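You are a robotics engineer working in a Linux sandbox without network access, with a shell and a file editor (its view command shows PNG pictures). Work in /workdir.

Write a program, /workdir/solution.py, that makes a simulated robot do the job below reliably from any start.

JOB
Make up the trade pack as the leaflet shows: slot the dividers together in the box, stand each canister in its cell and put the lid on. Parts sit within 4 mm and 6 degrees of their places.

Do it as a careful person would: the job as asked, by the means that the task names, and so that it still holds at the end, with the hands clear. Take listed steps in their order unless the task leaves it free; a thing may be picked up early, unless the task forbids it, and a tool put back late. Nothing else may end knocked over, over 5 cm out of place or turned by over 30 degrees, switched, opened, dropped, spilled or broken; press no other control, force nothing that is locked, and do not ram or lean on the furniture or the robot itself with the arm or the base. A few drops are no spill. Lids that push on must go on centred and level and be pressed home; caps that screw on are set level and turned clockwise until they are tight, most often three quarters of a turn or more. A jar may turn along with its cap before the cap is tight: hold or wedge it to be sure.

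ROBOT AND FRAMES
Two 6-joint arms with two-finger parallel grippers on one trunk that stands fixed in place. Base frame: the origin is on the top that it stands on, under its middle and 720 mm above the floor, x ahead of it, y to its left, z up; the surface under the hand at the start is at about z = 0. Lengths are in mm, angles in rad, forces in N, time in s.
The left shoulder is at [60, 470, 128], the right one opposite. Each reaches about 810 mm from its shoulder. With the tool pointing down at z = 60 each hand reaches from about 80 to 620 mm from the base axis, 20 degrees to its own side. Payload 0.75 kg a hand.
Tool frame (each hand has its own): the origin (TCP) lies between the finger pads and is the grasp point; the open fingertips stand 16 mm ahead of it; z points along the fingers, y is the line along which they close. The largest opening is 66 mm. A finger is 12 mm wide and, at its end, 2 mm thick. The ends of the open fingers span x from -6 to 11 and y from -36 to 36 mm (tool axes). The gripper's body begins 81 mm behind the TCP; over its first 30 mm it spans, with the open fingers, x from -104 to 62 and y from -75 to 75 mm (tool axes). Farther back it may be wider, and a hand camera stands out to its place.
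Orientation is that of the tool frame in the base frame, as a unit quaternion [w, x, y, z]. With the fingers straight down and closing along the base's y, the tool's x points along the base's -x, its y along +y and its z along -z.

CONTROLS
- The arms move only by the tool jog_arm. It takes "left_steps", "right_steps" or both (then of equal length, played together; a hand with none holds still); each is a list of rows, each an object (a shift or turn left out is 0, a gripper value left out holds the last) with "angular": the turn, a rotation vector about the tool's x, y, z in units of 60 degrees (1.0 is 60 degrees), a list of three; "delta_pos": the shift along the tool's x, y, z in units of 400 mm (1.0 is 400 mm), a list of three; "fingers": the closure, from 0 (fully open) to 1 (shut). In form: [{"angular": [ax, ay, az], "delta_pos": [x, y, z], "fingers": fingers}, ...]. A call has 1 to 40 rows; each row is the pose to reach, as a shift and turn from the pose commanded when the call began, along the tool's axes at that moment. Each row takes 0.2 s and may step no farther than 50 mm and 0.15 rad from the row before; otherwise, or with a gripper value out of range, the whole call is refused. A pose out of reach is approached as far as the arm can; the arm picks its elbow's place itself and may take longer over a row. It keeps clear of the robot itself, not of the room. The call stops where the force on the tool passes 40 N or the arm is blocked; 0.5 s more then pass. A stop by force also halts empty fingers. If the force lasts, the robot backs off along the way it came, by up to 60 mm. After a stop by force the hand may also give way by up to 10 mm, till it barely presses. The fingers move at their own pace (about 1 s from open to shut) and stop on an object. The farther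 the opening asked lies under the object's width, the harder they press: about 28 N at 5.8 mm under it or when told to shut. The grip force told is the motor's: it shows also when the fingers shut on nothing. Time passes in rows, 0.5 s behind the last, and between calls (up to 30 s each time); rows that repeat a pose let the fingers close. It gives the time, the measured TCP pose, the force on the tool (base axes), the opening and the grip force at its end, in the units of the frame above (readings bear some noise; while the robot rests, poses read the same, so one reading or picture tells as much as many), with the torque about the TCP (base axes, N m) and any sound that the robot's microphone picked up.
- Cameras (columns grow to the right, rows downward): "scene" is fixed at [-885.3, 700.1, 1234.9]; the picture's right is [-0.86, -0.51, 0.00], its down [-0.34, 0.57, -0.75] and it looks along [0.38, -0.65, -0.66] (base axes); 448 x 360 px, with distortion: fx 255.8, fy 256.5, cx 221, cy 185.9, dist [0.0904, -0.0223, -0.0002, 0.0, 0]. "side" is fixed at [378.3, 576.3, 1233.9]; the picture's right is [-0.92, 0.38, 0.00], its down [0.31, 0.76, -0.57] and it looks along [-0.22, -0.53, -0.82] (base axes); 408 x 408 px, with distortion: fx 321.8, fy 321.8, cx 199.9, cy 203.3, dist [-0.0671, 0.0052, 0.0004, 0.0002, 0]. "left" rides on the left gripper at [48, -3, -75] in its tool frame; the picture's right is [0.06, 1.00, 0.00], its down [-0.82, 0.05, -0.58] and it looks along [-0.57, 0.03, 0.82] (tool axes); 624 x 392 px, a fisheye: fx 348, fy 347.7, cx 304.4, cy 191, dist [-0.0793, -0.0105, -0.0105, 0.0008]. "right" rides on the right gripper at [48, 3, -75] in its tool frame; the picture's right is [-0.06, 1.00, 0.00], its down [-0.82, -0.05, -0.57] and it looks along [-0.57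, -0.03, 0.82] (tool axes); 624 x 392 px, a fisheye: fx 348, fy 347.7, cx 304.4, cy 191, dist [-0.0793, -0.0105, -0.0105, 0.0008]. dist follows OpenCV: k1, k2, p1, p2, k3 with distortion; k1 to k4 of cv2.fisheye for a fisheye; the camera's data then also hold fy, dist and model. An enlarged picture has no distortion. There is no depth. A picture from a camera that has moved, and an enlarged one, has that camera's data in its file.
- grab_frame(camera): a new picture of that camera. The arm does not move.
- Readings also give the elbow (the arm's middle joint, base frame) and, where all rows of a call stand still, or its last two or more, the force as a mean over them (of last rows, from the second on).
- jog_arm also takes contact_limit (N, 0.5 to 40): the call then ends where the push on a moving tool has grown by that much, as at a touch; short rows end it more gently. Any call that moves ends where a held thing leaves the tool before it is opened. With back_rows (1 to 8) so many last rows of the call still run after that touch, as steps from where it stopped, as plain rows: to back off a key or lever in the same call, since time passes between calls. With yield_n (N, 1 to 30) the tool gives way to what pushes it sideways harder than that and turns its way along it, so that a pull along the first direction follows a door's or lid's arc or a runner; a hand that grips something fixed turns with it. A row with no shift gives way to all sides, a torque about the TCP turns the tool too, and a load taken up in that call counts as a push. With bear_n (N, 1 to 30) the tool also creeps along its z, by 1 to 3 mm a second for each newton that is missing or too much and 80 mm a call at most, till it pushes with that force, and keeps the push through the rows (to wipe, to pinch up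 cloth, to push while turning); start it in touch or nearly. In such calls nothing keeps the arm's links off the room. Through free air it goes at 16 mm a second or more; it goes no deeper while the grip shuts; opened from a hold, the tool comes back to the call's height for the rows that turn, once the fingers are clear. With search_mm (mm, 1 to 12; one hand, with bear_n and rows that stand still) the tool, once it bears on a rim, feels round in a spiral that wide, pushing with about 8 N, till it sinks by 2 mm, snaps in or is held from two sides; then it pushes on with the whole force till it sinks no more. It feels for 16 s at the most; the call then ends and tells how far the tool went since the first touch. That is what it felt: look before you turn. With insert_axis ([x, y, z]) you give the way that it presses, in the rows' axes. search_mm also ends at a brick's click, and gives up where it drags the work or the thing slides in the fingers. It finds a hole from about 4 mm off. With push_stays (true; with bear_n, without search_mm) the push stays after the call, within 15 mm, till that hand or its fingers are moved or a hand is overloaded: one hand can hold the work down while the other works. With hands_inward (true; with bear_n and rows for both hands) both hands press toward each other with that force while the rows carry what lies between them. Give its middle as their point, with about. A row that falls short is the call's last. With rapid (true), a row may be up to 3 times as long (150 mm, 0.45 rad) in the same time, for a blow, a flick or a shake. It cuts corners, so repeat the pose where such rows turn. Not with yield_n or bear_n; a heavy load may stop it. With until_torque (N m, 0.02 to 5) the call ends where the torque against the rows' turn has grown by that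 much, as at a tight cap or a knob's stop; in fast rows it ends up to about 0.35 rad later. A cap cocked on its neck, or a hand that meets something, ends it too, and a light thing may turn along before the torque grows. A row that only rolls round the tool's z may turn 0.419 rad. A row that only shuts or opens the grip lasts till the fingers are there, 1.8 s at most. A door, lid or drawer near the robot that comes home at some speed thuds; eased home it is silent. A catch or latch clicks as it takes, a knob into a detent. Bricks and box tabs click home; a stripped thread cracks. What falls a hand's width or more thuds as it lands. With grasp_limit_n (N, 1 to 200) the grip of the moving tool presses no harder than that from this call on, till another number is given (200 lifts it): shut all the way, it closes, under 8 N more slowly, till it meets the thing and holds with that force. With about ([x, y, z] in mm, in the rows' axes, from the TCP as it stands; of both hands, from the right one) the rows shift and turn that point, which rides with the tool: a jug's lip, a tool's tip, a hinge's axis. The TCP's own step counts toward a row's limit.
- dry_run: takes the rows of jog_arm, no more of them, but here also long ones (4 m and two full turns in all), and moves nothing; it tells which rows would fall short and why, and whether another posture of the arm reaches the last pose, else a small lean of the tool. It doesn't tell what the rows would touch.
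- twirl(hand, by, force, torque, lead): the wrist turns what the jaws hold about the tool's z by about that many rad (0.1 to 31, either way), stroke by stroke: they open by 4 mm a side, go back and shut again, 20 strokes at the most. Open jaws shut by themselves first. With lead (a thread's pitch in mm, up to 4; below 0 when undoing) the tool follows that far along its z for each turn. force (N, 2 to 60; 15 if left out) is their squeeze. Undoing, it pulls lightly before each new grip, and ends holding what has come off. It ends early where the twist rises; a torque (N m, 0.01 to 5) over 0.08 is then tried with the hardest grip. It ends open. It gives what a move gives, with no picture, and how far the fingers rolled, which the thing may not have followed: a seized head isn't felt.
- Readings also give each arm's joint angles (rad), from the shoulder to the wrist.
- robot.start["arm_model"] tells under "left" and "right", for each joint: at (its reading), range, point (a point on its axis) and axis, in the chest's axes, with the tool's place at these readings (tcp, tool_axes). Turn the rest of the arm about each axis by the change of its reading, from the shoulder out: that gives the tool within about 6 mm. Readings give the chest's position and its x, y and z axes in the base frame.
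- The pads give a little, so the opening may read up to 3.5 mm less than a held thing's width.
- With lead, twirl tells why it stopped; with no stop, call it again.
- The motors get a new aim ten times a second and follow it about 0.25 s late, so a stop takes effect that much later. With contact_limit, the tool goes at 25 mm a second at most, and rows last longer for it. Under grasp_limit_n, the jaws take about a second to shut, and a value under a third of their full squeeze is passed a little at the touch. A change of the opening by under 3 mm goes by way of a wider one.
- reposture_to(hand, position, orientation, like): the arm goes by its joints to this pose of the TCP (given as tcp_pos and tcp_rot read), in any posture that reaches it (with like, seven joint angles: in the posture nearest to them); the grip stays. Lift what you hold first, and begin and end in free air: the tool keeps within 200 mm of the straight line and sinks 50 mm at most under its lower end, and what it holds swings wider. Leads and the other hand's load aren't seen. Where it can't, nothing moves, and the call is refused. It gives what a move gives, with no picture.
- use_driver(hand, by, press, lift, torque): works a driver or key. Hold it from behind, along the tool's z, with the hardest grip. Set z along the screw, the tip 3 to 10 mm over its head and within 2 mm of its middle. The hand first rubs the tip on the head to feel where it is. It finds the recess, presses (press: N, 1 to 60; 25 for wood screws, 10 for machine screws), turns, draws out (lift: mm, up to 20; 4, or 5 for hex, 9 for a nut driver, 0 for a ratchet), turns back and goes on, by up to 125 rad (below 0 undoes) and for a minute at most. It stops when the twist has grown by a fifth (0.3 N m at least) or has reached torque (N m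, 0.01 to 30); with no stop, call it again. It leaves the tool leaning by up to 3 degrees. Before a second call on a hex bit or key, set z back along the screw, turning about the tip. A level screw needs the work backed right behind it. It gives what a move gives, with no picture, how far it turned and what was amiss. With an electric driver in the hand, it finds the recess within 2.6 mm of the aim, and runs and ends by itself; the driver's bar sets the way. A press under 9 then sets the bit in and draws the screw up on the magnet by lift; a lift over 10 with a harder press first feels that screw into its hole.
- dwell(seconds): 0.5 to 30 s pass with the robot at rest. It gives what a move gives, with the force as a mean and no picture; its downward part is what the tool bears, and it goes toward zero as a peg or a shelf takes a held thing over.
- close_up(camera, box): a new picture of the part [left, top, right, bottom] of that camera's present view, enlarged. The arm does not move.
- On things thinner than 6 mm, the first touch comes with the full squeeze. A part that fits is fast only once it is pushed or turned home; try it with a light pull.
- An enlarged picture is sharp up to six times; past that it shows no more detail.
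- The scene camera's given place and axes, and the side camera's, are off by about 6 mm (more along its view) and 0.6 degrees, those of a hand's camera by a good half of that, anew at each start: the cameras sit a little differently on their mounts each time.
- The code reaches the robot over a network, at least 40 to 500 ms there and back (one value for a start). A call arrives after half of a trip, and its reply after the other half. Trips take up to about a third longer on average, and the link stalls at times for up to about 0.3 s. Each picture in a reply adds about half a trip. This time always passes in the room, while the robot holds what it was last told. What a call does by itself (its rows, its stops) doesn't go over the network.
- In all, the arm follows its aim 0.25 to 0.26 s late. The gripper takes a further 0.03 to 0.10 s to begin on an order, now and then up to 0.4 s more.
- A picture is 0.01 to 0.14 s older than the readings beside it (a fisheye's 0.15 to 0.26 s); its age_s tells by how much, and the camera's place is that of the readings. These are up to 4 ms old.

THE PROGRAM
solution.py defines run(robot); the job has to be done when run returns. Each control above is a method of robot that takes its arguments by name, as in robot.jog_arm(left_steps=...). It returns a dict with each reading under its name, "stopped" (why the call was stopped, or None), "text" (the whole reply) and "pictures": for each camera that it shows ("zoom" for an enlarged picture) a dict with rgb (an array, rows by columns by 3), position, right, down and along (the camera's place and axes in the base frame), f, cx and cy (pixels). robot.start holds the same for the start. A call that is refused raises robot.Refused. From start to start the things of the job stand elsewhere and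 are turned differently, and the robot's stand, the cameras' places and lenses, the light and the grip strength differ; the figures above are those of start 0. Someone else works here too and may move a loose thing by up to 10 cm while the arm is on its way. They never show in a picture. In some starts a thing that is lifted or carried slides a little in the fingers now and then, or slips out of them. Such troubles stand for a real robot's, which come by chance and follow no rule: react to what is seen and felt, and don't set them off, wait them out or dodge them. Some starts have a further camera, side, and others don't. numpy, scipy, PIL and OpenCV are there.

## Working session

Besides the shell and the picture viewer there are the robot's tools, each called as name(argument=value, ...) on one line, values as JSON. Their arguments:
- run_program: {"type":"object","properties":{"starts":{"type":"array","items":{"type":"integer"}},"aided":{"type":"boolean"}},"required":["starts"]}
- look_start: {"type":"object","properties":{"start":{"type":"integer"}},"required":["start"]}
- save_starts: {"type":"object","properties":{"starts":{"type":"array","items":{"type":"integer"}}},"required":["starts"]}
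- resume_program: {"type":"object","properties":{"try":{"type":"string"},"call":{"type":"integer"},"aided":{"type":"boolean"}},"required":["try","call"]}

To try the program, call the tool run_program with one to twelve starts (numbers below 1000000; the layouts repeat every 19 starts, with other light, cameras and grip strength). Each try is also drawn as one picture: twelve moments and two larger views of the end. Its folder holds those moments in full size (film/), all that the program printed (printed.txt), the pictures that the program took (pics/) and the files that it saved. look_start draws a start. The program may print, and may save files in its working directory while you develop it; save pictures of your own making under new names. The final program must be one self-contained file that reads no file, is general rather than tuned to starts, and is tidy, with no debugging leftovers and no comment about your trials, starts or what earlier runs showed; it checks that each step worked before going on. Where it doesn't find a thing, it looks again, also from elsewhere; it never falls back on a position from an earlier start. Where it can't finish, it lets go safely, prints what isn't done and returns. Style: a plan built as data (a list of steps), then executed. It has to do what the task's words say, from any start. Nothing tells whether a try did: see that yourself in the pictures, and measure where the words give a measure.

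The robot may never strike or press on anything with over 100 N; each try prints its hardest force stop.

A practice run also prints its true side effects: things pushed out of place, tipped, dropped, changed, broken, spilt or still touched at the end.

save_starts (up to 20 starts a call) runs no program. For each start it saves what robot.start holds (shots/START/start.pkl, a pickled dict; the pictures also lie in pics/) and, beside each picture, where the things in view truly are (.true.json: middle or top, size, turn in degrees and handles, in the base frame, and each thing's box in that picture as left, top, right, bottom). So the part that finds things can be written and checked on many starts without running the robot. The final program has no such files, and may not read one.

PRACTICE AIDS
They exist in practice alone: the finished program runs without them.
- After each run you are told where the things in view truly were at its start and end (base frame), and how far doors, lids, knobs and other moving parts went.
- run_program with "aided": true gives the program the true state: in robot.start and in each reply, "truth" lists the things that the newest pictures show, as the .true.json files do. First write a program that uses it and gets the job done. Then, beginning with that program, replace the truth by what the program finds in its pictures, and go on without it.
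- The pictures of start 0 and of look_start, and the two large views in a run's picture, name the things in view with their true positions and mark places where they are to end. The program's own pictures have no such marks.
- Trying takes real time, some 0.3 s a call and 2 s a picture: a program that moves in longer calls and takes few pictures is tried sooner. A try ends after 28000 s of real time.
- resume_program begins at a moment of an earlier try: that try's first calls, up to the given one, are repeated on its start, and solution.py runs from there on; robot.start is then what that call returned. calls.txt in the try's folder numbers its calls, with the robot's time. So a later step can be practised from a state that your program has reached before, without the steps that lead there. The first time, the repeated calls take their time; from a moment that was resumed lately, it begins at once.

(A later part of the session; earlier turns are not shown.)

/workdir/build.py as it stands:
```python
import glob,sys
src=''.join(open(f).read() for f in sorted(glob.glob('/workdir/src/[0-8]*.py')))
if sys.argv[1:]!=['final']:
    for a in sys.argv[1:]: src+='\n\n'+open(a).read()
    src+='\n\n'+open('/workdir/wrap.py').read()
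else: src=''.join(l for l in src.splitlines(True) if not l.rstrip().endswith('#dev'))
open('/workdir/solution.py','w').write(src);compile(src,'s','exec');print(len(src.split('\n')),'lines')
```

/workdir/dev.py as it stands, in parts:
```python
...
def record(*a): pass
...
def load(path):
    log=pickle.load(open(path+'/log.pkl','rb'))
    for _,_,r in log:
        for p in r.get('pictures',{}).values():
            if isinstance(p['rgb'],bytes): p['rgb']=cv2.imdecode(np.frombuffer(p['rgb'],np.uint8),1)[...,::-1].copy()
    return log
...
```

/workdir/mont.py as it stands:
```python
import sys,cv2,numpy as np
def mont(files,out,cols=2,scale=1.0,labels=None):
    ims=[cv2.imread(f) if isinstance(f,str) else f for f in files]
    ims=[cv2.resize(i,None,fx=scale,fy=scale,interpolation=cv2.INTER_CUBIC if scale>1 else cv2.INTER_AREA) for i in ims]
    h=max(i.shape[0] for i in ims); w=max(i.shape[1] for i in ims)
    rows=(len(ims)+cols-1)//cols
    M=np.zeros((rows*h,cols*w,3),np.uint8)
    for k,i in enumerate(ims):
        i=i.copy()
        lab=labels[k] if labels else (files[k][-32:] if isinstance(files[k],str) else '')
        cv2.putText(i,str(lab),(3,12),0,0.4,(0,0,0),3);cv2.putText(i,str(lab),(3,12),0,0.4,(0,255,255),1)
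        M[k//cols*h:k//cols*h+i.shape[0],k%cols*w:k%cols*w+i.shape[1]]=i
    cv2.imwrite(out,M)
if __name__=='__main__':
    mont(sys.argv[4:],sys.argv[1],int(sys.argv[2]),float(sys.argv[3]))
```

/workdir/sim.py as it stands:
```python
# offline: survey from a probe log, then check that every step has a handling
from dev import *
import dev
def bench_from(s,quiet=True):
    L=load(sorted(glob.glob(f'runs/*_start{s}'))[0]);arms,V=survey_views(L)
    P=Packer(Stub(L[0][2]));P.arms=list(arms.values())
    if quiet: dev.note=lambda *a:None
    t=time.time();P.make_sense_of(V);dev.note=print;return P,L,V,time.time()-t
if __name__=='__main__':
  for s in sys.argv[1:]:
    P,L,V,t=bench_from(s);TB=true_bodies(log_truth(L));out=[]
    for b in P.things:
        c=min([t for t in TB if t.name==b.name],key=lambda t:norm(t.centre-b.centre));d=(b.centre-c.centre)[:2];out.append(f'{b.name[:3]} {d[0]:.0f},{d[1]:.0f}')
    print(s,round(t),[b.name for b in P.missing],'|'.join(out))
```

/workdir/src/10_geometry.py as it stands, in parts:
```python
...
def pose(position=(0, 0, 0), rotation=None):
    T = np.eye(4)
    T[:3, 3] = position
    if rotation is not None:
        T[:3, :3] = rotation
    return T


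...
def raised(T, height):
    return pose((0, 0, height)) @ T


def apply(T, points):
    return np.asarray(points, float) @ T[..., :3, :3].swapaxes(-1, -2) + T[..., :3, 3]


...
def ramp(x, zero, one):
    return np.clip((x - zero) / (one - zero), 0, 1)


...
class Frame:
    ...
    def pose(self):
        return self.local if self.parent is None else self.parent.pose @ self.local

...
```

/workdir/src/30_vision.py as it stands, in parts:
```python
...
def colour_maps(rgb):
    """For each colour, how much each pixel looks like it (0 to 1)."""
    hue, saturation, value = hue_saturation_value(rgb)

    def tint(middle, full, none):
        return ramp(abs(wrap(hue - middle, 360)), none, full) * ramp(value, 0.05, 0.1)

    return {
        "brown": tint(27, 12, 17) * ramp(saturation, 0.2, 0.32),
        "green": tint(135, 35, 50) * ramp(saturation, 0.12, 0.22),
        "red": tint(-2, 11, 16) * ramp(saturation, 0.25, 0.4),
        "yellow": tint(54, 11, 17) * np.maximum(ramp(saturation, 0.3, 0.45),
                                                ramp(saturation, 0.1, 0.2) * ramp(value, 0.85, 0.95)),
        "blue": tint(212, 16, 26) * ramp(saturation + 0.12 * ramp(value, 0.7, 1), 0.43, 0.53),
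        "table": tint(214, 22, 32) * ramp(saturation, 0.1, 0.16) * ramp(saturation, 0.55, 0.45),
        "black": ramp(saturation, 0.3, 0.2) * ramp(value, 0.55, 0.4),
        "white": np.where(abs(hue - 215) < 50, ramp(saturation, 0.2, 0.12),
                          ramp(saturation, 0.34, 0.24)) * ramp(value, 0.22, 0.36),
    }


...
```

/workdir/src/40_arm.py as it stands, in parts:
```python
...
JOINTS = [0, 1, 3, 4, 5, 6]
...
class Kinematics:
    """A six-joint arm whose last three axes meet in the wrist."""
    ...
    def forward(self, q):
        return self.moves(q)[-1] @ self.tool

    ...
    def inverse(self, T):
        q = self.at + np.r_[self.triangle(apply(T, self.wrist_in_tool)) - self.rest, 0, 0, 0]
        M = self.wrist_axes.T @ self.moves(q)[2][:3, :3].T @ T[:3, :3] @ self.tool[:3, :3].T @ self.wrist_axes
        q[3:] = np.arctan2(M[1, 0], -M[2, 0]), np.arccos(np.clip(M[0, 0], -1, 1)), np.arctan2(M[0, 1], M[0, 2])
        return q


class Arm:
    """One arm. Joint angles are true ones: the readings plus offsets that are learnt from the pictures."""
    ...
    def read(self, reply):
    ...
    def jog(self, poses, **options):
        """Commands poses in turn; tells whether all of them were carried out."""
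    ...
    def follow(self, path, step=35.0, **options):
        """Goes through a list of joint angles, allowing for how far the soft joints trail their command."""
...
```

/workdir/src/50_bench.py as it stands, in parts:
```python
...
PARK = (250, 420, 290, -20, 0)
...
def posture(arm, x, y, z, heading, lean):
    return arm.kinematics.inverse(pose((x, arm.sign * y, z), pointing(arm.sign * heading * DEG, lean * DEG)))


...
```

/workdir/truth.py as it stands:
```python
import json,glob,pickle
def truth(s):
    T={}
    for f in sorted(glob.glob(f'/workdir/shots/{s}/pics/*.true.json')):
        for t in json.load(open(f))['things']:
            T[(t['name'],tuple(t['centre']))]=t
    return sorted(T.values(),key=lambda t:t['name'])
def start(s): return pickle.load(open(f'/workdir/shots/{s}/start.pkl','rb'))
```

View /workdir/v/a.png

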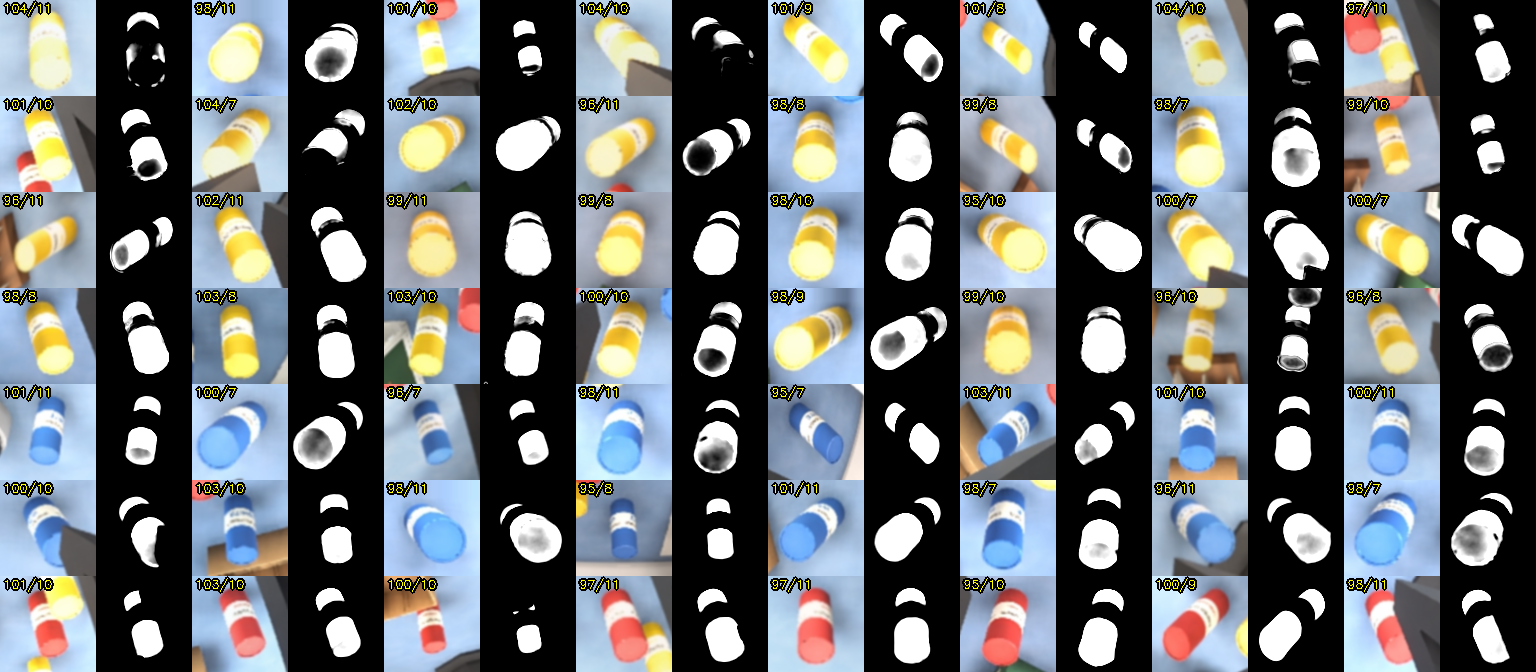

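```bash
cd /workdir && python3 - <<'E'
p='/workdir/src/30_vision.py';s=open(p).read()
a=s.index('    return {\n        "brown"');b=s.index('        "blue"')
s=s[:a]+'''    glare = ramp(value, 0.8, 0.88)
    return {
        "brown": np.maximum(tint(27, 12, 17) * ramp(saturation, 0.2, 0.32),
                            tint(45, 12, 17) * ramp(saturation, 0.12, 0.2) * ramp(saturation, 0.5, 0.4) * glare * 0.7),
        "green": tint(135, 35, 50) * ramp(saturation, 0.12, 0.22),
        "red": tint(-2, 11, 16) * ramp(saturation, 0.25, 0.4),
        "yellow": np.maximum(tint(54, 11, 17) * ramp(saturation, 0.3, 0.45),
                             tint(62, 13, 20) * ramp(saturation, 0.05, 0.11) * glare),
'''+s[b:]
open(p,'w').write(s)
E
export OMP_NUM_THREADS=1 OPENBLAS_NUM_THREADS=1; python3 sim.py 97 100 102 > /tmp/a 2>&1 & python3 sim.py 101 104 > /tmp/b 2>&1; wait; cat /tmp/a /tmp/b; python3 build.py
```

```text
97 13 [] box -6,1|rac -7,2|lon -7,2|sho -7,2|sho -8,2|red -5,0|red -5,0|blu -5,0|blu -2,3|yel -4,1|yel -4,-0|lid -4,0
100 12 [] box 4,-0|rac 6,-1|lon 6,-2|sho 6,-1|sho 5,-1|red 5,-0|red 2,-3|blu 2,-0|blu 2,-0|yel 3,-1|yel 4,-2|lid 4,-4
102 16 [] box 2,-2|rac 6,-3|lon 5,-3|sho 6,-3|sho 6,-2|red -0,-1|red 0,-2|blu -1,-2|blu 1,-7|yel -3,-4|yel -3,-1|lid -1,-4
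101 15 [] box 5,2|rac 3,3|lon 3,3|sho 3,3|sho 3,3|red 5,2|red 4,1|blu 6,1|blu 5,1|yel 4,0|yel 5,2|lid 6,3
104 12 [] box 2,-2|rac 4,-2|lon 4,-2|sho 4,-2|sho 3,-2|red -0,-3|red -1,-4|blu 3,-3|blu 3,-3|yel 1,-1|yel -0,-2|lid 1,-5
1471 lines
```

run_program(starts=[98,95], aided=true)

```text
start 98: the program ran to its end; ended at 432 s after 321 calls; force stops 0; side effects: trd blue1 is still touched; picture: runs/009_start98/film.png
truly, at the start (base frame, mm): trade box middle [212.0, -27.0, 29.0], turned 94.0 degrees; long divider middle [244.0, 201.0, 40.0], turned -66.0 degrees; short divider middle [203.0, 183.0, 40.0], turned -66.0 degrees; short divider middle [162.0, 164.0, 40.0], turned -66.0 degrees; red canister middle [322.0, -23.0, 47.0], turned -70.0 degrees; red canister middle [85.0, -326.0, 47.0], turned -58.0 degrees; yellow canister middle [257.0, -221.0, 47.0], turned -22.0 degrees; yellow canister middle [321.0, -114.0, 47.0], turned -67.0 degrees; blue canister middle [226.0, -319.0, 47.0], turned -173.0 degrees; blue canister middle [180.0, -201.0, 47.0], turned -81.0 degrees; trade box lid middle [399.0, -344.0, 42.0], turned 108.0 degrees; divider rack middle [203.0, 183.0, 12.0], turned -66.0 degrees; leaflet middle [555.0, 7.0, 133.0], turned -95.0 degrees
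truly, at the end (base frame, mm): trade box middle [214.0, -30.0, 29.0], turned 94.0 degrees; long divider middle [214.0, -30.0, 38.0], turned -86.0 degrees; short divider middle [212.0, -8.0, 38.0], turned 5.0 degrees; short divider middle [216.0, -52.0, 38.0], turned 4.0 degrees; red canister middle [241.0, -73.0, 51.0], turned -82.0 degrees; red canister middle [191.0, 15.0, 51.0], turned -97.0 degrees; yellow canister middle [193.0, -31.0, 51.0], turned 67.0 degrees; yellow canister middle [237.0, -27.0, 51.0], turned -70.0 degrees; blue canister middle [226.0, -319.0, 47.0], turned -173.0 degrees; blue canister middle [233.0, 15.0, 94.0], turned -106.0 degrees; trade box lid middle [399.0, -344.0, 42.0], turned 108.0 degrees; divider rack middle [201.0, 189.0, 12.0], turned -65.0 degrees; leaflet middle [555.0, 7.0, 133.0], turned -95.0 degrees
Not done: first blue canister in its cell (it, or the box, does not show where it should).
real 432 s cpu 71 s

start 95: the program ran to its end; ended at 470 s after 302 calls; force stops 0; side effects: trd red1 is still touched; picture: runs/009_start95/film.png
truly, at the start (base frame, mm): trade box middle [158.0, 101.0, 29.0], turned 93.0 degrees; long divider middle [457.0, 257.0, 40.0], turned -108.0 degrees; short divider middle [414.0, 271.0, 40.0], turned -108.0 degrees; short divider middle [371.0, 284.0, 40.0], turned -108.0 degrees; red canister middle [327.0, -140.0, 47.0], turned 7.0 degrees; red canister middle [388.0, -221.0, 47.0], turned -35.0 degrees; yellow canister middle [450.0, -240.0, 47.0], turned 0.0 degrees; yellow canister middle [112.0, -269.0, 47.0], turned 16.0 degrees; blue canister middle [554.0, -165.0, 47.0], turned -80.0 degrees; blue canister middle [246.0, -233.0, 47.0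], turned 27.0 degrees; trade box lid middle [394.0, 23.0, 42.0], turned -144.0 degrees; divider rack middle [414.0, 271.0, 12.0], turned -108.0 degrees; leaflet middle [614.0, 134.0, 133.0], turned -89.0 degrees
truly, at the end (base frame, mm): trade box middle [157.0, 15.0, 29.0], turned 93.0 degrees; long divider middle [156.0, 15.0, 38.0], turned -87.0 degrees; short divider middle [155.0, 37.0, 38.0], turned 4.0 degrees; short divider middle [158.0, -7.0, 38.0], turned 3.0 degrees; red canister middle [183.0, -27.0, 51.0], turned 13.0 degrees; red canister middle [129.0, 56.0, 82.0], turned -106.0 degrees; yellow canister middle [135.0, 14.0, 51.0], turned 35.0 degrees; yellow canister middle [180.0, 18.0, 51.0], turned -10.0 degrees; blue canister middle [554.0, -165.0, 47.0], turned -80.0 degrees; blue canister middle [246.0, -233.0, 47.0], turned 27.0 degrees; trade box lid middle [333.0, 58.0, 42.0], turned -145.0 degrees; divider rack middle [399.0, 277.0, 12.0], turned -107.0 degrees; leaflet middle [614.0, 134.0, 133.0], turned -89.0 degrees
Not done: second red canister in its cell (it, or the box, does not show where it should).
real 431 s cpu 68 s
```

```bash
cd /workdir && head -95 runs/009_start98/notes.txt | cut -c1-190 | sed 's/  */ /g'
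```

```text
[2] mount [-0.34 1.38 1.94] 0.99 192 [1.12 1.04 1. ]
[4] mount [0.36 0.69 0.14] 0.98 192 [1.05 1.03 1. ]
[30] find box [208.4 -25.64 28.72] 0.89 785 0.94
[30] find lid [ 393.25 -344.3 41.33] 0.87 341 0.78
[30] find rack [200.19 184.06 11.65] 0.9 1181 0.77
[30] find red canister [319.49 -22.25 46.82] 0.77 325 0.85
[30] find red canister [ 79.9 -323.92 46.62] 0.85 82 0.76
[30] find blue canister [ 174.87 -198.77 45.86] 0.73 383 0.86
[30] find blue canister [ 220.18 -318.88 45.07] 0.81 305 0.81
[30] find yellow canister [ 318.09 -113.08 46.75] 0.86 373 0.82
[30] find yellow canister [ 253.03 -220.42 46.41] 0.82 407 0.84
[30] offsets [ 1.14 0.08 -0.15 -2.71 0.07 -0.78]
[30] offsets [-1.07 -0.21 -0.29 2.08 2.03 -0.89]
[30] leaflet [556. 8. 132.5] 685 []
[30] == long divider left [241.82 202.6 40. ] lean 0.0 -65.71 -86.21
[32] locate long divider 0.99/96 [-0.56 1.18 -0.02] tools [ 0.02 -0.03 0.4 ]
[34] locate long divider 0.82/116 [-0.17 0.83 0.04] tools [-0.01 0.01 0.13]
[36] locate long divider 0.91/92 [-0.13 -1.73 -0.05] tools [ 0.02 -0.02 -0.52]
[36] grasp error [ 0.09 -0.35 -0.9 -1.74 0.49 -0.05]
[37] gripped 1.9
[42] locate box 0.99/207 [-0.72 1.36 0.01] long divider 0.90/357 [0.21 1.81 0.85] tools [-0.31 -1.24 0.28] [-1.36 -0.28 1.97]
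[42] miss [ 2.4 1.18 77.29 2.6 -0.27 -0.32] F [ 1.4 -4.1 3.4] w 1.7
[45] locate box 0.99/217 [-0.33 0.06 -0.01] long divider 0.89/354 [-0.08 -0.06 0.03] tools [-0.31 -0.37 -0.17] [-0.47 0.12 -0.97]
[45] miss [ 2.72 0.31 70.49 0.45 -0.44 0.17] F [-0.2 -1.1 3.2] w 1.7
[48] locate box 1.00/213 [ 0.29 -0.23 -0. ] long divider 0.91/357 [ 0.15 -0.03 -0.14] tools [-0.01 0.15 -0.08] [ 0.18 0.06 -0.22]
[48] miss [-1.42 -1.2 61.99 -0.32 0.33 0.15] F [ 1.5 -3.7 2.1] w 1.7
[52] locate box 0.98/219 [1.97 0.14 0. ] long divider 0.91/344 [-0.26 0.2 -0.09] tools [-0.15 -0.29 0.1 ] [-0.14 0.05 -0.06]
[52] miss [ 0.31 0.96 48.94 0.13 -0.52 0.09] F [ 0.3 -0.5 3. ] w 1.7
[55] locate box 0.87/288 [-0.2 0.09 -0. ] long divider 0.89/190 [ 0.69 -0.01 -0.11] tools [ 0.77 0.73 -0.03] [ 0.92 -0.48 -0.4 ]
[55] miss [-0.01 0.24 1.07 -0.01 0.17 -0.18] F [ 0.7 -0.5 9.7] w 1.7
[59] locate box 0.88/324 [ 0.04 -0.34 0. ] long divider 0.89/300 [ 1.18 -0.3 0.88] tools [-0.44 0.62 0.08] [0.42 0.67 0.16]
[59] miss [ 1.17 -0.06 1.94 -0.58 -0.61 0.44] F [-0.1 -0.8 -4.1] w 9.8
[59] == short divider left [160.83 165.08 40.04] lean 0.0 -65.79 3.74
[61] locate short divider 0.99/90 [-0.75 -0.25 0. ] tools [-0.14 0.01 -0.02]
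[63] locate short divider 0.92/131 [-0.57 0.06 0.11] tools [-0.02 -0.01 0.18]
[65] locate short divider 0.78/162 [-0.33 -0.15 0.09] tools [0.06 0.02 0.05]
[65] grasp error [ 0.97 -0.23 0.09 -0.06 -1. -0.25]
[66] gripped 1.8
[72] locate box 0.99/304 [ 0.06 0.32 -0. ] short divider 0.89/310 [ 0.81 0.53 -1. ] tools [-0.02 -0.56 -0.04] [ 0.57 0.04 -0.47]
[72] miss [ 0.59 -0.91 73.71 -0.04 -0.22 -0.1 ] F [ 5. -17. 2.5] w 1.8
[75] locate box 0.98/305 [-0.16 0.09 0.01] short divider 0.89/309 [-0.03 0.1 -0.14] tools [-0.09 0.08 0.29] [-0.03 -0.19 0.79]
[75] miss [ 0.45 -0.38 74.17 -0.03 -0.23 -0.11] F [ 1.6 -3.5 -3.9] w 1.8
[78] locate box 0.99/308 [-0.09 0.02 0. ] short divider 0.89/322 [ 0.23 -0.03 0.5 ] tools [-0.3 0.09 0.43] [-0.05 -0.42 0.14]
[78] miss [-0.05 -0.62 63.89 0.09 -0.03 0.07] F [ 5.4 -16.2 1.3] w 1.8
[81] locate box 0.98/300 [ 0.03 -0.1 0. ] short divider 0.87/323 [-0.05 0.19 0.09] tools [-0.06 -0.02 0.56] [ 0.04 -0.2 0.09]
[81] miss [-0.71 -0.87 61.91 0.1 0.17 0.03] F [ 2.5 -16.8 1.6] w 1.8
[84] locate box 0.98/312 [0.01 0.13 0. ] short divider 0.85/317 [0.01 0. 0. ] tools [0.14 0.01 0.14] [-0. 0.1 -0.07]
[84] miss [-0.09 1.13 62.09 0.12 0.16 -0.03] F [ 4.2 -16. 2.1] w 1.8
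[88] locate box 0.98/307 [0.03 0.13 0. ] short divider 0.85/327 [-0.05 -0.18 0.02] tools [-0.09 0.15 0.41] [-0.13 -0.21 -0.37]
[88] miss [ 0.58 -3.31 51.18 -0.88 -0.07 -0.12] F [ 1.7 -6.5 2.3] w 1.8
[91] locate box 0.97/310 [0.3 0.19 0. ] short divider 0.82/322 [ 0.07 0.18 -0.25] tools [ 0.64 -0.09 -0.09] [0.06 0.67 0.01]
[91] miss [ 0.52 0.79 42.84 -0.47 -0.15 -0.05] F [ 1.7 -6.7 2.1] w 1.8
[94] locate box 0.98/312 [0.3 0.13 0. ] short divider 0.77/283 [-0.06 0.03 -0.38] tools [-0.27 -0.24 0.52] [ 0.29 -0.34 0.08]
[94] miss [ 0.53 0.41 23.72 -0.11 -0.32 -0.23] F [-1.6 6.7 -0.3] w 1.8
[97] locate box 0.93/345 [ 0.62 -0.27 0. ] short divider 0.72/163 [-0.16 0.8 0.74] tools [-0.36 0.21 0.32] [-0.18 -0.38 0.43]
[97] miss [ 0.35 0.49 1.08 0.98 -0.02 -0.07] F [ 0.1 -1.1 4.2] w 1.8
[101] locate box 0.92/369 [-0.51 0.35 0. ] short divider 0.75/198 [0.01 1.81 0.24] tools [-0.18 0. -0.1 ] [ 0.05 -0.22 0.54]
[101] miss [ 0.36 2.3 1.35 2.15 -0.15 -0.71] F [ 0.6 0. -4.2] w 9.8
[101] == short divider left [201.28 184.93 39.81] lean 0.0 -65.39 4.34
[103] locate short divider 0.86/81 [-0.38 0.84 -0.05] tools [-0.28 -0.06 0.24]
[105] locate short divider 0.89/131 [-0.27 -0.92 0.15] tools [-0.01 -0.02 -0.07]
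[107] locate short divider 0.77/164 [-0.31 0.31 0.41] tools [-0.07 0. 0.06]
[108] grasp error [ 1.38 0.29 5.43 0.1 1.39 -0.15]
[109] gripped 2.2
[114] locate box 0.98/306 [-0.74 0.3 -0. ] short divider 0.86/265 [ 1.18 -0.1 -0.03] tools [ 0.06 -0.08 -2.16] [0.07 0.57 1.3 ]
[114] miss [ 2.39 -3.38 86.83 -1.52 1.21 -0.13] F [-0.1 -1.3 2.4] w 1.8
[117] locate box 0.99/311 [-0.03 -0. -0.01] short divider 0.90/285 [ 0.17 0.05 -0.02] tools [-0.56 -0.17 -0.16] [ 0.2 -0.49 -0.74]
[117] miss [ 0.49 0.19 75.98 -0.04 -0.02 -0.15] F [ 1.3 -0.9 2.8] w 1.8
[120] locate box 0.97/320 [ 0.44 -0.11 -0. ] short divider 0.89/303 [-0.19 -0. -0.17] tools [ 0.2 -0.08 -0.57] [0.05 0.39 0.28]
[120] miss [-0.13 0.38 61.25 -0.45 -0.2 0.26] F [ 0.1 -1.4 3.3] w 1.8
[123] locate box 0.95/325 [ 0.31 -0.21 -0. ] short divider 0.85/299 [-0.06 -0.03 -0.12] tools [-0.22 0.05 -0.27] [-0.06 -0.12 -0.04]
[123] miss [-0.09 0.66 42.46 0.25 -0.11 0.23] F [ 0. -0.3 2.7] w 1.8
[126] locate box 0.94/359 [1.17 0.14 0. ] short divider 0.84/200 [ 0.29 0.32 -0.17] tools [-0.55 0.12 0.14] [-0.06 -0.46 0.06]
[126] miss [-0.32 0.66 18.83 0.07 0.16 -0.38] F [ 0.1 -2.4 2.5] w 1.8
[129] locate box 0.97/362 [ 0.97 0.17 -0. ] short divider 0.75/141 [ 0. 0.47 -0.06] tools [-0.25 0.05 -0.02] [-0.02 -0.15 -0.16]
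[129] miss [ 0.6 0.49 0.72 0.59 -0.18 0.01] F [ 0.9 -4. 8.7] w 1.8
[133] locate box 0.95/369 [-0.55 0.33 0. ] short divider 0.88/151 [-0.63 1.93 0.46] tools [-0.07 -0.17 0.19] [ 0.21 -0.17 0.3 ]
[133] miss [-0.03 2.41 1.19 1.58 -0.38 -0.04] F [ 0.5 -1.4 -4.8] w 10.0
[133] == yellow canister right [ 318.58 -113.47 47. ] lean 0.0 52.37 49.0
[136] locate yellow canister 0.90/118 [-0.88 -0.23 0.01] tools [-0.08 0.02 2.23]
[138] locate yellow canister 0.91/127 [-0.04 -0.01 -0. ] tools [-0.01 0. -0.15]
[140] locate yellow canister 0.84/160 [ 0.11 0.12 -0. ] tools [ 0.01 -0.01 -0.47]
[141] grasp error [ 0.15 -0.6 0.46 -0.03 -0.01 0.09]
[142] gripped 36.8
[147] locate box 0.84/283 [-0.4 -0.47 0.01] yellow canister 0.73/263 [-0.18 0.71 -0.11] tools [ 1.08 -0.57 0.62] [-0.5 -0.82 0.57]
[147] miss [ 1.41 2.06 116.47 1.1 -1.05 0.27] F [1.9 2.3 3.3] w 36.8
[150] locate box 0.83/292 [-0.27 -0.17 -0.01] yellow canister 0.74/264 [0.14 0.18 0.06] tools [-0.07 -0.17 -0.3 ] [-0.18 -0.11 -1.26]
[150] miss [ 1.03 -0.32 108.1 0.39 -0.53 -0.28] F [0.2 0.8 3.5] w 36.8
[153] locate box 0.82/291 [-0.18 0.24 -0. ] yellow canister 0.73/262 [0.18 0.12 0.04] tools [-0.26 0.02 -0.38] [0.04 0.09 0.15]
[153] miss [ -2.83 -1.43 101.59 -0.37 0.91 0.1 ] F [-1.9 -3.6 -1.7] w 36.8
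[157] locate box 0.86/299 [-0.1 -0.01 -0. ] yellow canister 0.72/282 [-0.04 -0.22 -0.01] tools [-0.41 -0.38 -0.35] [-0.4 0.2 0.14]
[157] miss [ 2.62 0.92 75.11 -0.1 0.08 0.05] F [3.7 8.5 2.2] w 36.8
[160] locate box 0.87/298 [ 0.14 0.38 -0. ] yellow canister 0.72/281 [-0.06 -0.09 0.07] tools [-0.67 0.07 0.21] [ 0.05 0.73 -0.13]
[160] miss [-1.2 -0.14 70.31 -0.77 0.74 -0.17] F [ 5.2 13.4 2. ] w 36.8
[163] locate box 0.87/300 [-0.03 0.12 -0. ] yellow canister 0.73/276 [ 0.15 -0.01 -0. ] tools [-0.02 -0.02 -0.03] [-0.01 0.01 -0.17]
```

```bash
cd /workdir
python3 -c "import matplotlib" 2>&1; cat > t8.py <<'E'
from dev import *
D=[d for d in pickle.load(open('runs/009_start98/data.pkl','rb')) if d[1]=='move']
np.set_printoptions(formatter={'float':lambda x:'%5.0f'%x})
for side,a,b in (('left',8,30),('right',14,30)):
    M=[d for d in D if d[2]==side]
    for p,d in list(zip(M,M[1:]))[a:b]:
        print('%3d'%d[0],'want',d[6]*1e3,'got',(d[5]-p[5])*1e3,'lag',(d[5]-d[4])*1e3)
E
python3 t8.py | sed 's/   / /g'
```

```text
Traceback (most recent call last):
  File "<string>", line 1, in <module>
    import matplotlib
ModuleNotFoundError: No module named 'matplotlib'
 33 want [ -1  -1  -4  -3   5   4] got [ 20  41  56 -10 -96   8] lag [ -5   4  -1   0   5  -5]
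 35 want [ -1  -0   1   1  -4   1] got [  7  41  49 -20 -93  21] lag [ -4   4  -3  -1   9  -6]
 38 want [ -2 -18 -14   3  11  -9] got [  3 -25 -30  -1  75   5] lag [ -1  22  11  -4  -2   3]
 39 want [ -0  23   1   2  -3   5] got [  301 585 -1080  -2 464 -77] lag [ -1   6  10  -6   1  -1]
 43 want [ -3  -1  13   5  -5  -6] got [  -17   8  12  38 -13  -9] lag [  2   7  -3 -11   6   4]
 46 want [  0  -2 -10  -5   5  -2] got [ -4   2  26  11 -12  -5] lag [  2  10   6  -6   1   6]
 49 want [  1  -2  -6  -4   4   7] got [ -0   0  -5  -0   1  -9] lag [  1  11  12  -2  -3  -1]
 50 want [  0   2  19   1 -13   0] got [  0   3  42  -5 -58   7] lag [  0   9  -7  -3   9  -1]
 53 want [  2   9  -7  -1   5   3] got [ -1  32 107   1  -137  -3] lag [ -2  -0  -0  -2   4  -4]
 57 want [ -0 -33 -12   3   9  -9] got [  1   3 -94  -3 130   8] lag [ -1  32  12  -5  -4   5]
 60 want [ -1  18   9   1 -10   5] got [  -13  -776  1007 -11  -286 331] lag [  0   7   3  -6   6   0]
 62 want [  0   5   3  -1   3  -1] got [ -1  34  64   4 -98  16] lag [ -0   2   0  -5   4   1]
 64 want [  2  -0   1  -5  -1   3] got [  0  51  56   2  -101   4] lag [ -2   2  -1  -0   4  -2]
 67 want [ -2 -18 -11   4   4  -5] got [  4 -30 -31  -9  85   9] lag [  0  20  10  -4   0   3]
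 69 want [ -1  -8   7   2  -1   2] got [ 69 790 -1368 -16 579  1263] lag [  1  36   3  -6   1   1]
 73 want [ -1   1  -6   4   6   1] got [ -0  -4   3   0   1  -0] lag [  2  35   9  -9  -5  -0]
 76 want [ -1   2   2  -0  -2  -2] got [ -0  -5  43   4 -40   4] lag [  3  33   7  -9  -3   2]
 79 want [ -1  -4   6  -2  -2  -2] got [  0  -2  10   3 -10   0] lag [  3  37   0  -7  -1   3]
 82 want [  2  -1   2  -3  -6   2] got [ -2  -6  10   0  -1  -3] lag [  2  38  -2  -4   6   1]
 85 want [  1   7 -11  -2   5   2] got [ -0  -5   7  -0  -6  -0] lag [  0  31   9  -2   0  -1]
 86 want [  1   8  15  -2  -7   3] got [  0   1  37   0 -53   0] lag [ -1  23  -7   0   7  -4]
 89 want [  1   4  -4   2   3  -2] got [  0   1  25  -3 -14   5] lag [ -2  19  -3  -1   4  -2]
141 want [  2   0  -2  -0   2   0] got [  5   1   3  -0  -2   6] lag [ -3   1  -1  -2   2  -0]
143 want [ -1 -15 -18   0   9   1] got [  4   1  -9  -5  34   3] lag [ -2  16  17  -2  -7  -2]
144 want [ -4  12  18   2 -10   1] got [  254  70  -504   0 392 308] lag [  2   5  -0  -4   4  -3]
148 want [  2   8 -10  -2  11  -5] got [  2   9  19 -10 -12  12] lag [  0  -3   9  -2  -7   2]
151 want [  1 -10   1   1 -11   2] got [  2  19  -9  -4  21  -4] lag [ -1   7   8  -3   4  -0]
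154 want [ -0  -7  -1   1   2   4] got [  1  -0  -4   0  -8  -1] lag [ -0  14   9  -3   2  -4]
155 want [ -1 -10  14   1  -3   1] got [  0  -1  93  -0 -98   3] lag [  0  24  -5  -4   4  -5]
158 want [ -0 -13   1   1  -2   1] got [ -0  -1  18  -0  -5  -0] lag [  1  37  -5  -5   6  -6]
161 want [ -2   6  -8   1   6  -5] got [ -3 -21  13   7 -13  -3] lag [  3  31   2  -6  -0  -0]
164 want [  1   6  -7   0   5  -0] got [ -3  -1   1  -0   0  -3] lag [  2  24  10  -7  -5  -0]
165 want [  1  13   9  -2  -7  -2] got [ -1   1  75   2 -88   3] lag [  1  11   0  -5   2   2]
168 want [  2   8   1  -1  -0   5] got [ -0  36 116   0  -147  -4] lag [ -1   3  -1  -4   2  -3]
172 want [  0 -25 -20   0  10  -3] got [  1  -4 -99  -0 142   3] lag [ -1  29  19  -4  -7   0]
175 want [ -5   3  25   2 -13  -9] got [ -284  -548 680   9  -180  -293] lag [  4  20  -5  -6   6  10]
177 want [  1  21  -3  -1   3   4] got [ -5   3  74   1 -84 -12] lag [  3  -2  -2  -5   3   5]
179 want [  3   1  -2  -3   2   7] got [ -0  58  59   0 -99  -1] lag [  0  -2  -1  -2   1  -1]
```

```bash
cd /workdir && cat > t9.py <<'E'
from dev import *
L=pickle.load(open('runs/009_start98/log.pkl','rb'))
for i in list(range(69,87))+[36,37,55,56,65,66]:
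    m,kw,r=L[i];print(i,m,[k[0]+str(len(v)) for k,v in kw.items() if 'steps' in k],r.get('clock'),r.get('left_tcp_pos'),r.get('left_joint angles'),r.get('left_ft_force'))
E
python3 t9.py
```

```text
69 jog_arm ['l20'] 130.8 [192.1, -51.6, 138.0] [1.312, 0.703, 0.0, 0.801, 0.026, 1.641, 1.41] [5.0, -17.0, 2.5]
70 jog_arm ['r14'] 134.3 [192.0, -51.2, 138.9] [1.312, 0.702, 0.0, 0.803, 0.026, 1.641, 1.41] [3.9, -13.9, 1.0]
71 close_up [] None None None None
72 close_up [] None None None None
73 jog_arm ['l3'] 136.3 [191.9, -50.8, 139.4] [1.312, 0.7, 0.0, 0.803, 0.026, 1.642, 1.41] [1.6, -3.5, -3.9]
74 close_up [] None None None None
75 close_up [] None None None None
76 jog_arm ['l6'] 138.8 [191.3, -50.8, 128.9] [1.312, 0.696, 0.0, 0.846, 0.03, 1.602, 1.414] [5.4, -16.2, 1.3]
77 close_up [] None None None None
78 close_up [] None None None None
79 jog_arm ['l3'] 140.7 [190.7, -51.0, 127.0] [1.312, 0.693, 0.0, 0.857, 0.033, 1.592, 1.414] [2.5, -16.8, 1.6]
80 close_up [] None None None None
81 close_up [] None None None None
82 jog_arm ['l3'] 142.7 [191.2, -49.1, 127.1] [1.311, 0.684, 0.0, 0.874, 0.033, 1.587, 1.412] [4.2, -16.0, 2.1]
83 close_up [] None None None None
84 close_up [] None None None None
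85 jog_arm ['l3'] 144.5 [191.2, -49.0, 127.5] [1.311, 0.682, 0.0, 0.874, 0.033, 1.585, 1.412] [2.1, -8.6, 0.3]
86 jog_arm ['l8'] 146.7 [192.0, -52.1, 115.7] [1.311, 0.684, 0.0, 0.913, 0.033, 1.529, 1.412] [1.7, -6.5, 2.3]
36 grab_frame [] None None None None
37 jog_arm ['l1'] 79.1 [241.1, 200.7, 68.1] [0.97, 0.028, 0.0, 2.1, 0.017, 1.004, -0.131] [1.3, -2.9, 4.4]
55 close_up [] None None None None
56 jog_arm ['l1'] 105.8 [211.6, -26.5, 63.9] [1.253, 0.635, 0.0, 1.173, 0.059, 1.326, -0.222] [0.0, -0.4, 3.2]
65 grab_frame [] None None None None
66 jog_arm ['l1'] 118.6 [149.1, 185.8, 67.2] [1.243, -0.058, 0.0, 2.208, 0.045, 0.969, 0.145] [1.8, -3.0, 4.1]
```

```bash
cd /workdir && cat > probe2.py <<'E'
def run(robot):
    arms=[Arm(robot,s) for s in ('left','right')]
    for a in arms: a.follow([posture(a,*PARK)])
    a=arms[0];K=a.kinematics;rng=np.random.default_rng(0)
    q0=posture(a,230,0,170,-60,0);a.follow([q0]);base=K.inverse(a.command)
    def rec(tag): record(tag,K.inverse(a.command),a.angles)
    def dwell(tag,ts):
        for t in ts: a.read(robot.dwell(seconds=t));rec(tag)
    rec('creep');dwell('creep',(.5,1,2,4,8))
    for dz in (25,0):
        a.jog([raised(K.forward(base),dz)]*3);rec('creep');dwell('creep',(.5,1,2,4,8))
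    A=np.array([5,24,15,7,9,7])*1e-3
    for tag,pat in (('plain',[0,0,0]),('d2',[1,1,-.8,-.8,.6,.6,-.4,-.4,.2,0]),('d1',[1.6,-1.6,1.4,-1.2,1,-.8,.6,-.4,0]),('side',[-1.2,-1.2,-1.2,-.5,0,0,0])):
        for k in range(10):
            q=K.inverse(pose(rng.uniform(-2.5,2.5,3))@K.forward(base))
            a.jog([K.forward(q+A*p) for p in pat]);rec(tag)
        dwell(tag,(1,2))
    for s in (1,-1,1):
        for k in range(7):
            a.jog([K.forward(K.inverse(a.command)+s*np.array([2,7,4,2.5,2.5,2.5])*1e-3)]*3);rec('stair')
E
python3 build.py probe2.py; cat > t8.py <<'E'
from dev import *
np.set_printoptions(formatter={'float':lambda x:'%.0f'%x})
for f in sorted(glob.glob('runs/010*/data.pkl')):
    D=[d for d in pickle.load(open(f,'rb')) if d[1]!='move'];K=Kinematics(pickle.load(open(f.replace('data','log'),'rb'))[0][2],'left');print(f)
    for tag in ('creep','stair'):
        X=np.array([d[3]-d[2] for d in D if d[1]==tag])*1e3
        for j in (0,1,2,3,4,5): print(tag,j,X[:,j])
    for tag in ('plain','d2','d1','side'):
        X=np.array([d[3]-d[2] for d in D if d[1]==tag])*1e3;E=np.array([apply(K.forward(d[3]),(0,0,60))-apply(K.forward(d[2]),(0,0,60)) for d in D if d[1]==tag])
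        print(tag,X[1:10].mean(0),X[1:10].std(0).round(1).tolist(),E[1:10].std(0).round(2).tolist(),(E[11]-E[9]).round(1).tolist())
E
```

```text
1493 lines
```

run_program(starts=[98,95], aided=true)

```text
start 98: the program crashed; ended at 112 s after 45 calls; force stops 0; side effects: none; picture: runs/010_start98/film.png
truly, at the start (base frame, mm): trade box middle [212.0, -27.0, 29.0], turned 94.0 degrees; long divider middle [244.0, 201.0, 40.0], turned -66.0 degrees; short divider middle [203.0, 183.0, 40.0], turned -66.0 degrees; short divider middle [162.0, 164.0, 40.0], turned -66.0 degrees; red canister middle [322.0, -23.0, 47.0], turned -70.0 degrees; red canister middle [85.0, -326.0, 47.0], turned -58.0 degrees; yellow canister middle [257.0, -221.0, 47.0], turned -22.0 degrees; yellow canister middle [321.0, -114.0, 47.0], turned -67.0 degrees; blue canister middle [226.0, -319.0, 47.0], turned -173.0 degrees; blue canister middle [180.0, -201.0, 47.0], turned -81.0 degrees; trade box lid middle [399.0, -344.0, 42.0], turned 108.0 degrees; divider rack middle [203.0, 183.0, 12.0], turned -66.0 degrees; leaflet middle [555.0, 7.0, 133.0], turned -95.0 degrees
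truly, at the end (base frame, mm): trade box middle [212.0, -27.0, 29.0], turned 94.0 degrees; long divider middle [244.0, 201.0, 40.0], turned -66.0 degrees; short divider middle [203.0, 183.0, 40.0], turned -66.0 degrees; short divider middle [162.0, 164.0, 40.0], turned -66.0 degrees; red canister middle [322.0, -23.0, 47.0], turned -70.0 degrees; red canister middle [85.0, -326.0, 47.0], turned -58.0 degrees; yellow canister middle [257.0, -221.0, 47.0], turned -22.0 degrees; yellow canister middle [321.0, -114.0, 47.0], turned -67.0 degrees; blue canister middle [226.0, -319.0, 47.0], turned -173.0 degrees; blue canister middle [180.0, -201.0, 47.0], turned -81.0 degrees; trade box lid middle [399.0, -344.0, 42.0], turned 108.0 degrees; divider rack middle [203.0, 183.0, 12.0], turned -66.0 degrees; leaflet middle [555.0, 7.0, 133.0], turned -95.0 degrees
real 47 s cpu 0 s
Traceback (most recent call last):
  File "solution.py", line 1486, in run
    try: _run(_REC)
         ~~~~^^^^^^
  File "solution.py", line 1450, in run
    a.jog([K.forward(q+A*p) for p in pat]);rec(tag)
    ~~~~~^^^^^^^^^^^^^^^^^^^^^^^^^^^^^^^^^
  File "solution.py", line 817, in jog
    reply = self.robot.jog_arm(**{f"{self.side}_steps": rows}, **options)
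  File "solution.py", line 1463, in call
    r = getattr(s._r, name)(**kw); s.log.append((name, kw, r))
Refused: row 2 steps farther than a row can; nothing moved

start 95: the program crashed; ended at 119 s after 45 calls; force stops 0; side effects: none; picture: runs/010_start95/film.png
truly, at the start (base frame, mm): trade box middle [158.0, 101.0, 29.0], turned 93.0 degrees; long divider middle [457.0, 257.0, 40.0], turned -108.0 degrees; short divider middle [414.0, 271.0, 40.0], turned -108.0 degrees; short divider middle [371.0, 284.0, 40.0], turned -108.0 degrees; red canister middle [327.0, -140.0, 47.0], turned 7.0 degrees; red canister middle [388.0, -221.0, 47.0], turned -35.0 degrees; yellow canister middle [450.0, -240.0, 47.0], turned 0.0 degrees; yellow canister middle [112.0, -269.0, 47.0], turned 16.0 degrees; blue canister middle [554.0, -165.0, 47.0], turned -80.0 degrees; blue canister middle [246.0, -233.0, 47.0], turned 27.0 degrees; trade box lid middle [394.0, 23.0, 42.0], turned -144.0 degrees; divider rack middle [414.0, 271.0, 12.0], turned -108.0 degrees; leaflet middle [614.0, 134.0, 133.0], turned -89.0 degrees
truly, at the end (base frame, mm): trade box middle [158.0, 101.0, 29.0], turned 93.0 degrees; long divider middle [457.0, 257.0, 40.0], turned -108.0 degrees; short divider middle [414.0, 271.0, 40.0], turned -108.0 degrees; short divider middle [371.0, 284.0, 40.0], turned -108.0 degrees; red canister middle [327.0, -140.0, 47.0], turned 7.0 degrees; red canister middle [388.0, -221.0, 47.0], turned -35.0 degrees; yellow canister middle [450.0, -240.0, 47.0], turned 0.0 degrees; yellow canister middle [112.0, -269.0, 47.0], turned 16.0 degrees; blue canister middle [554.0, -165.0, 47.0], turned -80.0 degrees; blue canister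 middle [246.0, -233.0, 47.0], turned 27.0 degrees; trade box lid middle [394.0, 23.0, 42.0], turned -144.0 degrees; divider rack middle [414.0, 271.0, 12.0], turned -108.0 degrees; leaflet middle [614.0, 134.0, 133.0], turned -89.0 degrees
real 50 s cpu 0 s
Traceback (most recent call last):
  File "solution.py", line 1486, in run
    try: _run(_REC)
         ~~~~^^^^^^
  File "solution.py", line 1450, in run
    a.jog([K.forward(q+A*p) for p in pat]);rec(tag)
    ~~~~~^^^^^^^^^^^^^^^^^^^^^^^^^^^^^^^^^
  File "solution.py", line 817, in jog
    reply = self.robot.jog_arm(**{f"{self.side}_steps": rows}, **options)
  File "solution.py", line 1463, in call
    r = getattr(s._r, name)(**kw); s.log.append((name, kw, r))
Refused: row 2 steps farther than a row can; nothing moved
```

```bash
cd /workdir && python3 t8.py
```

```text
runs/010_start95/data.pkl
creep 0 [0 0 0 1 1 1 1 1 1 1 1 1 0 0 0 -0 -1 -1]
creep 1 [7 6 6 8 9 9 14 12 11 16 13 14 27 29 28 29 26 25]
creep 2 [1 3 2 -2 -4 -3 -12 -10 -8 -16 -12 -12 -31 -33 -31 -33 -27 -24]
creep 3 [-4 -4 -4 -4 -2 -2 -2 -2 -2 -2 -2 -2 -2 -2 -2 -2 -2 -2]
creep 4 [5 2 3 6 6 4 11 8 6 13 9 8 21 24 23 25 21 19]
creep 5 [4 4 5 5 5 5 6 6 6 6 6 6 5 5 5 5 4 4]Traceback (most recent call last):
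  File "/workdir/t8.py", line 7, in <module>
    for j in (0,1,2,3,4,5): print(tag,j,X[:,j])
                                        ~^^^^^
IndexError: too many indices for array: array is 1-dimensional, but 2 were indexed
```

```bash
cd /workdir && cat > t9.py <<'E'
from dev import *
L=pickle.load(open('runs/010_start95/log.pkl','rb'));K=Kinematics(L[0][2],'left')
D=[d for d in pickle.load(open('runs/010_start95/data.pkl','rb')) if d[1]!='move']
for d in D:
    m,kw,r=L[d[0]];q=np.array(r['left_joint angles'])[JOINTS];print(d[1][:2],m[0],((q-d[2])*1e3).round().astype(int),(r['left_tcp_pos']-K.forward(d[2])[:3,3]).round(1),(r['left_tcp_pos']-K.forward(q)[:3,3]).round(1),np.round(r['left_ft_force']).astype(int))
E
python3 t9.py | sed 's/  */ /g'
```

```text
cr j [ 1 7 3 -4 4 5] [ 0.4 1.1 -3.9] [0.3 0.1 0.3] [-5 12 -4]
cr d [ 1 7 1 -4 4 5] [ 0.4 1. -3.8] [ 0.1 0.3 -0.2] [-4 11 -3]
cr d [ 1 7 1 -4 4 5] [ 0.4 0.8 -3.7] [ 0.1 0.1 -0.1] [-4 10 -2]
cr d [ 1 7 0 -4 6 5] [ 0.4 0.6 -3.6] [ 0.2 -0.3 -0.3] [-3 8 -2]
cr d [ 1 9 -2 -2 6 5] [ 0.1 0.2 -3.6] [ 0.1 -0.1 0.1] [-2 6 -1]
cr d [ 1 10 -4 -2 6 5] [-0.1 -0.1 -3.9] [-0.2 -0. -0.3] [-2 4 -1]
cr j [ 1 13 -8 -2 8 5] [ 0. -0.7 -3.5] [-0.2 -0.3 0.5] [-5 12 -6]
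cr d [ 1 13 -10 -2 8 5] [ 0. -0.8 -3.4] [-0.3 -0.1 -0. ] [-5 11 -4]
cr d [ 1 13 -12 -2 8 5] [ 0.1 -0.9 -3.3] [-0.3 0.1 -0.5] [-4 10 -4]
cr d [ 1 15 -12 -2 10 5] [ 0.1 -1.1 -3.3] [-0.2 -0.3 0.5] [-3 9 -4]
cr d [ 1 15 -15 -2 10 5] [ 0.2 -1.1 -3.2] [-0.3 0.1 -0.3] [-2 8 -2]
cr d [ 1 17 -17 -2 10 5] [ 0.2 -1.3 -3.4] [-0.4 0.3 -0.1] [-2 4 -1]
cr j [ 1 28 -32 -2 23 5] [ 1.1 -2.4 -4.5] [ 0.1 0.2 -0.3] [ 2 -7 3]
cr d [ 0 28 -30 -2 23 5] [ 1.1 -2.3 -4.6] [-0.2 -0.3 0.2] [ 2 -8 3]
cr d [ 0 28 -30 -2 23 5] [ 1.1 -2.2 -4.8] [-0.2 -0.2 0. ] [ 2 -7 4]
cr d [ 0 28 -28 -2 23 5] [ 1.2 -2. -4.9] [-0. -0.3 0.5] [ 2 -5 3]
cr d [ 0 28 -28 -2 22 5] [ 1.4 -1.5 -5.2] [0.1 0.4 0.2] [ 1 -5 1]
cr d [ 0 26 -27 -2 22 5] [ 1.6 -1.3 -5.2] [ 0.4 0.3 -0.5] [ 1 -3 1]
pl j [ 0 21 -24 -2 20 5] [ 1.2 -0.9 -3. ] [0.4 0.4 0. ] [ 1 -4 3]
pl j [ -4 36 -23 -2 15 1] [ 3.5 -1.6 -10.7] [0.4 0.3 0.2] [ 5 -12 3]
pl j [ 1 30 -19 -2 15 7] [ 0.8 -1.7 -8.9] [0.4 0.4 0.2] [ 4 -11 3]
pl j [ 3 28 -17 -2 13 9] [-0.2 -2.2 -9.1] [ 0.1 -0. -0.4] [ 3 -10 2]
pl j [-1 11 -2 -2 7 6] [ 0.3 0.9 -5.4] [-0.1 0.2 -0.6] [-3 10 -4]
pl j [ -4 34 -13 -2 9 2] [ 2.8 -0.8 -13.4] [-0.2 0.3 -0.5] [ 5 -14 3]
pl j [-5 24 -6 -2 12 2] [ 2.2 1.3 -10.6] [-0.2 0.2 -0.3] [ 2 -4 0]
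pl j [-2 30 -5 -2 5 4] [ 1.8 -0.6 -13.5] [-0.1 0.1 -0.1] [ 2 -8 -1]
pl j [ 1 19 7 -2 2 8] [ -0.8 0.8 -11.8] [-0.2 0. -0.2] [-1 5 -4]
pl j [ 5 23 -5 -2 10 10] [-1.6 -0.5 -9.7] [0.3 0.2 0.2] [ 3 -5 0]
pl d [ 5 23 -5 -2 10 10] [-1.5 -0.5 -9.5] [0.4 0.2 0.4] [ 2 -5 1]
pl d [ 5 23 -5 -2 10 10] [-1.4 -0.5 -9.3] [0.5 0.2 0.6] [ 2 -3 0]
d2 j [ 1 27 -8 -4 1 3] [ 1.3 -2. -10. ] [0.2 0.3 0.8] [ 2 -5 0]
d2 j [ 3 16 6 -4 -3 6] [-0.4 -0.1 -9.8] [ 0.1 0.3 -0.1] [ 0 3 -3]
d2 j [ 1 17 4 -4 -1 3] [ 0.8 -0.4 -9.5] [ 0.3 -0.2 -0.1] [ 4 -9 3]
d2 j [-1 10 4 -5 5 1] [ 1. 1.9 -6.3] [-0.1 0. -0.3] [-3 9 -4]
d2 j [ 3 22 2 -2 0 4] [ -0.9 -1. -11.1] [-0.1 -0.1 0.5] [ 0 -2 -2]
d2 j [ 0 14 -2 -4 1 1] [ 1. -0.2 -6.7] [ 0.1 0.4 -0.2] [ 2 -8 3]
d2 j [ 0 19 3 -5 -4 1] [ 1.6 -0.3 -10.1] [0.2 0.3 0.1] [ 2 -8 2]
d2 j [-2 17 -1 -4 6 1] [ 1.3 0.6 -8.3] [-0.1 -0.2 0. ] [-3 8 -4]
d2 j [ 4 18 -4 -2 3 2] [-0.7 -1.2 -7.5] [0.4 0.4 0.1] [ 0 -1 -1]
d2 j [ 2 14 7 -5 1 2] [-0.3 1. -8.4] [-0.1 -0.1 0.5] [ 2 -7 3]
d2 d [ 2 12 7 -5 -1 2] [-0.4 1. -8.4] [-0.3 0.2 -0.5] [ 2 -6 2]
d2 d [ 2 12 9 -5 -1 2] [-0.4 1. -8.3] [-0.2 -0.1 0.2] [ 2 -5 2]
```

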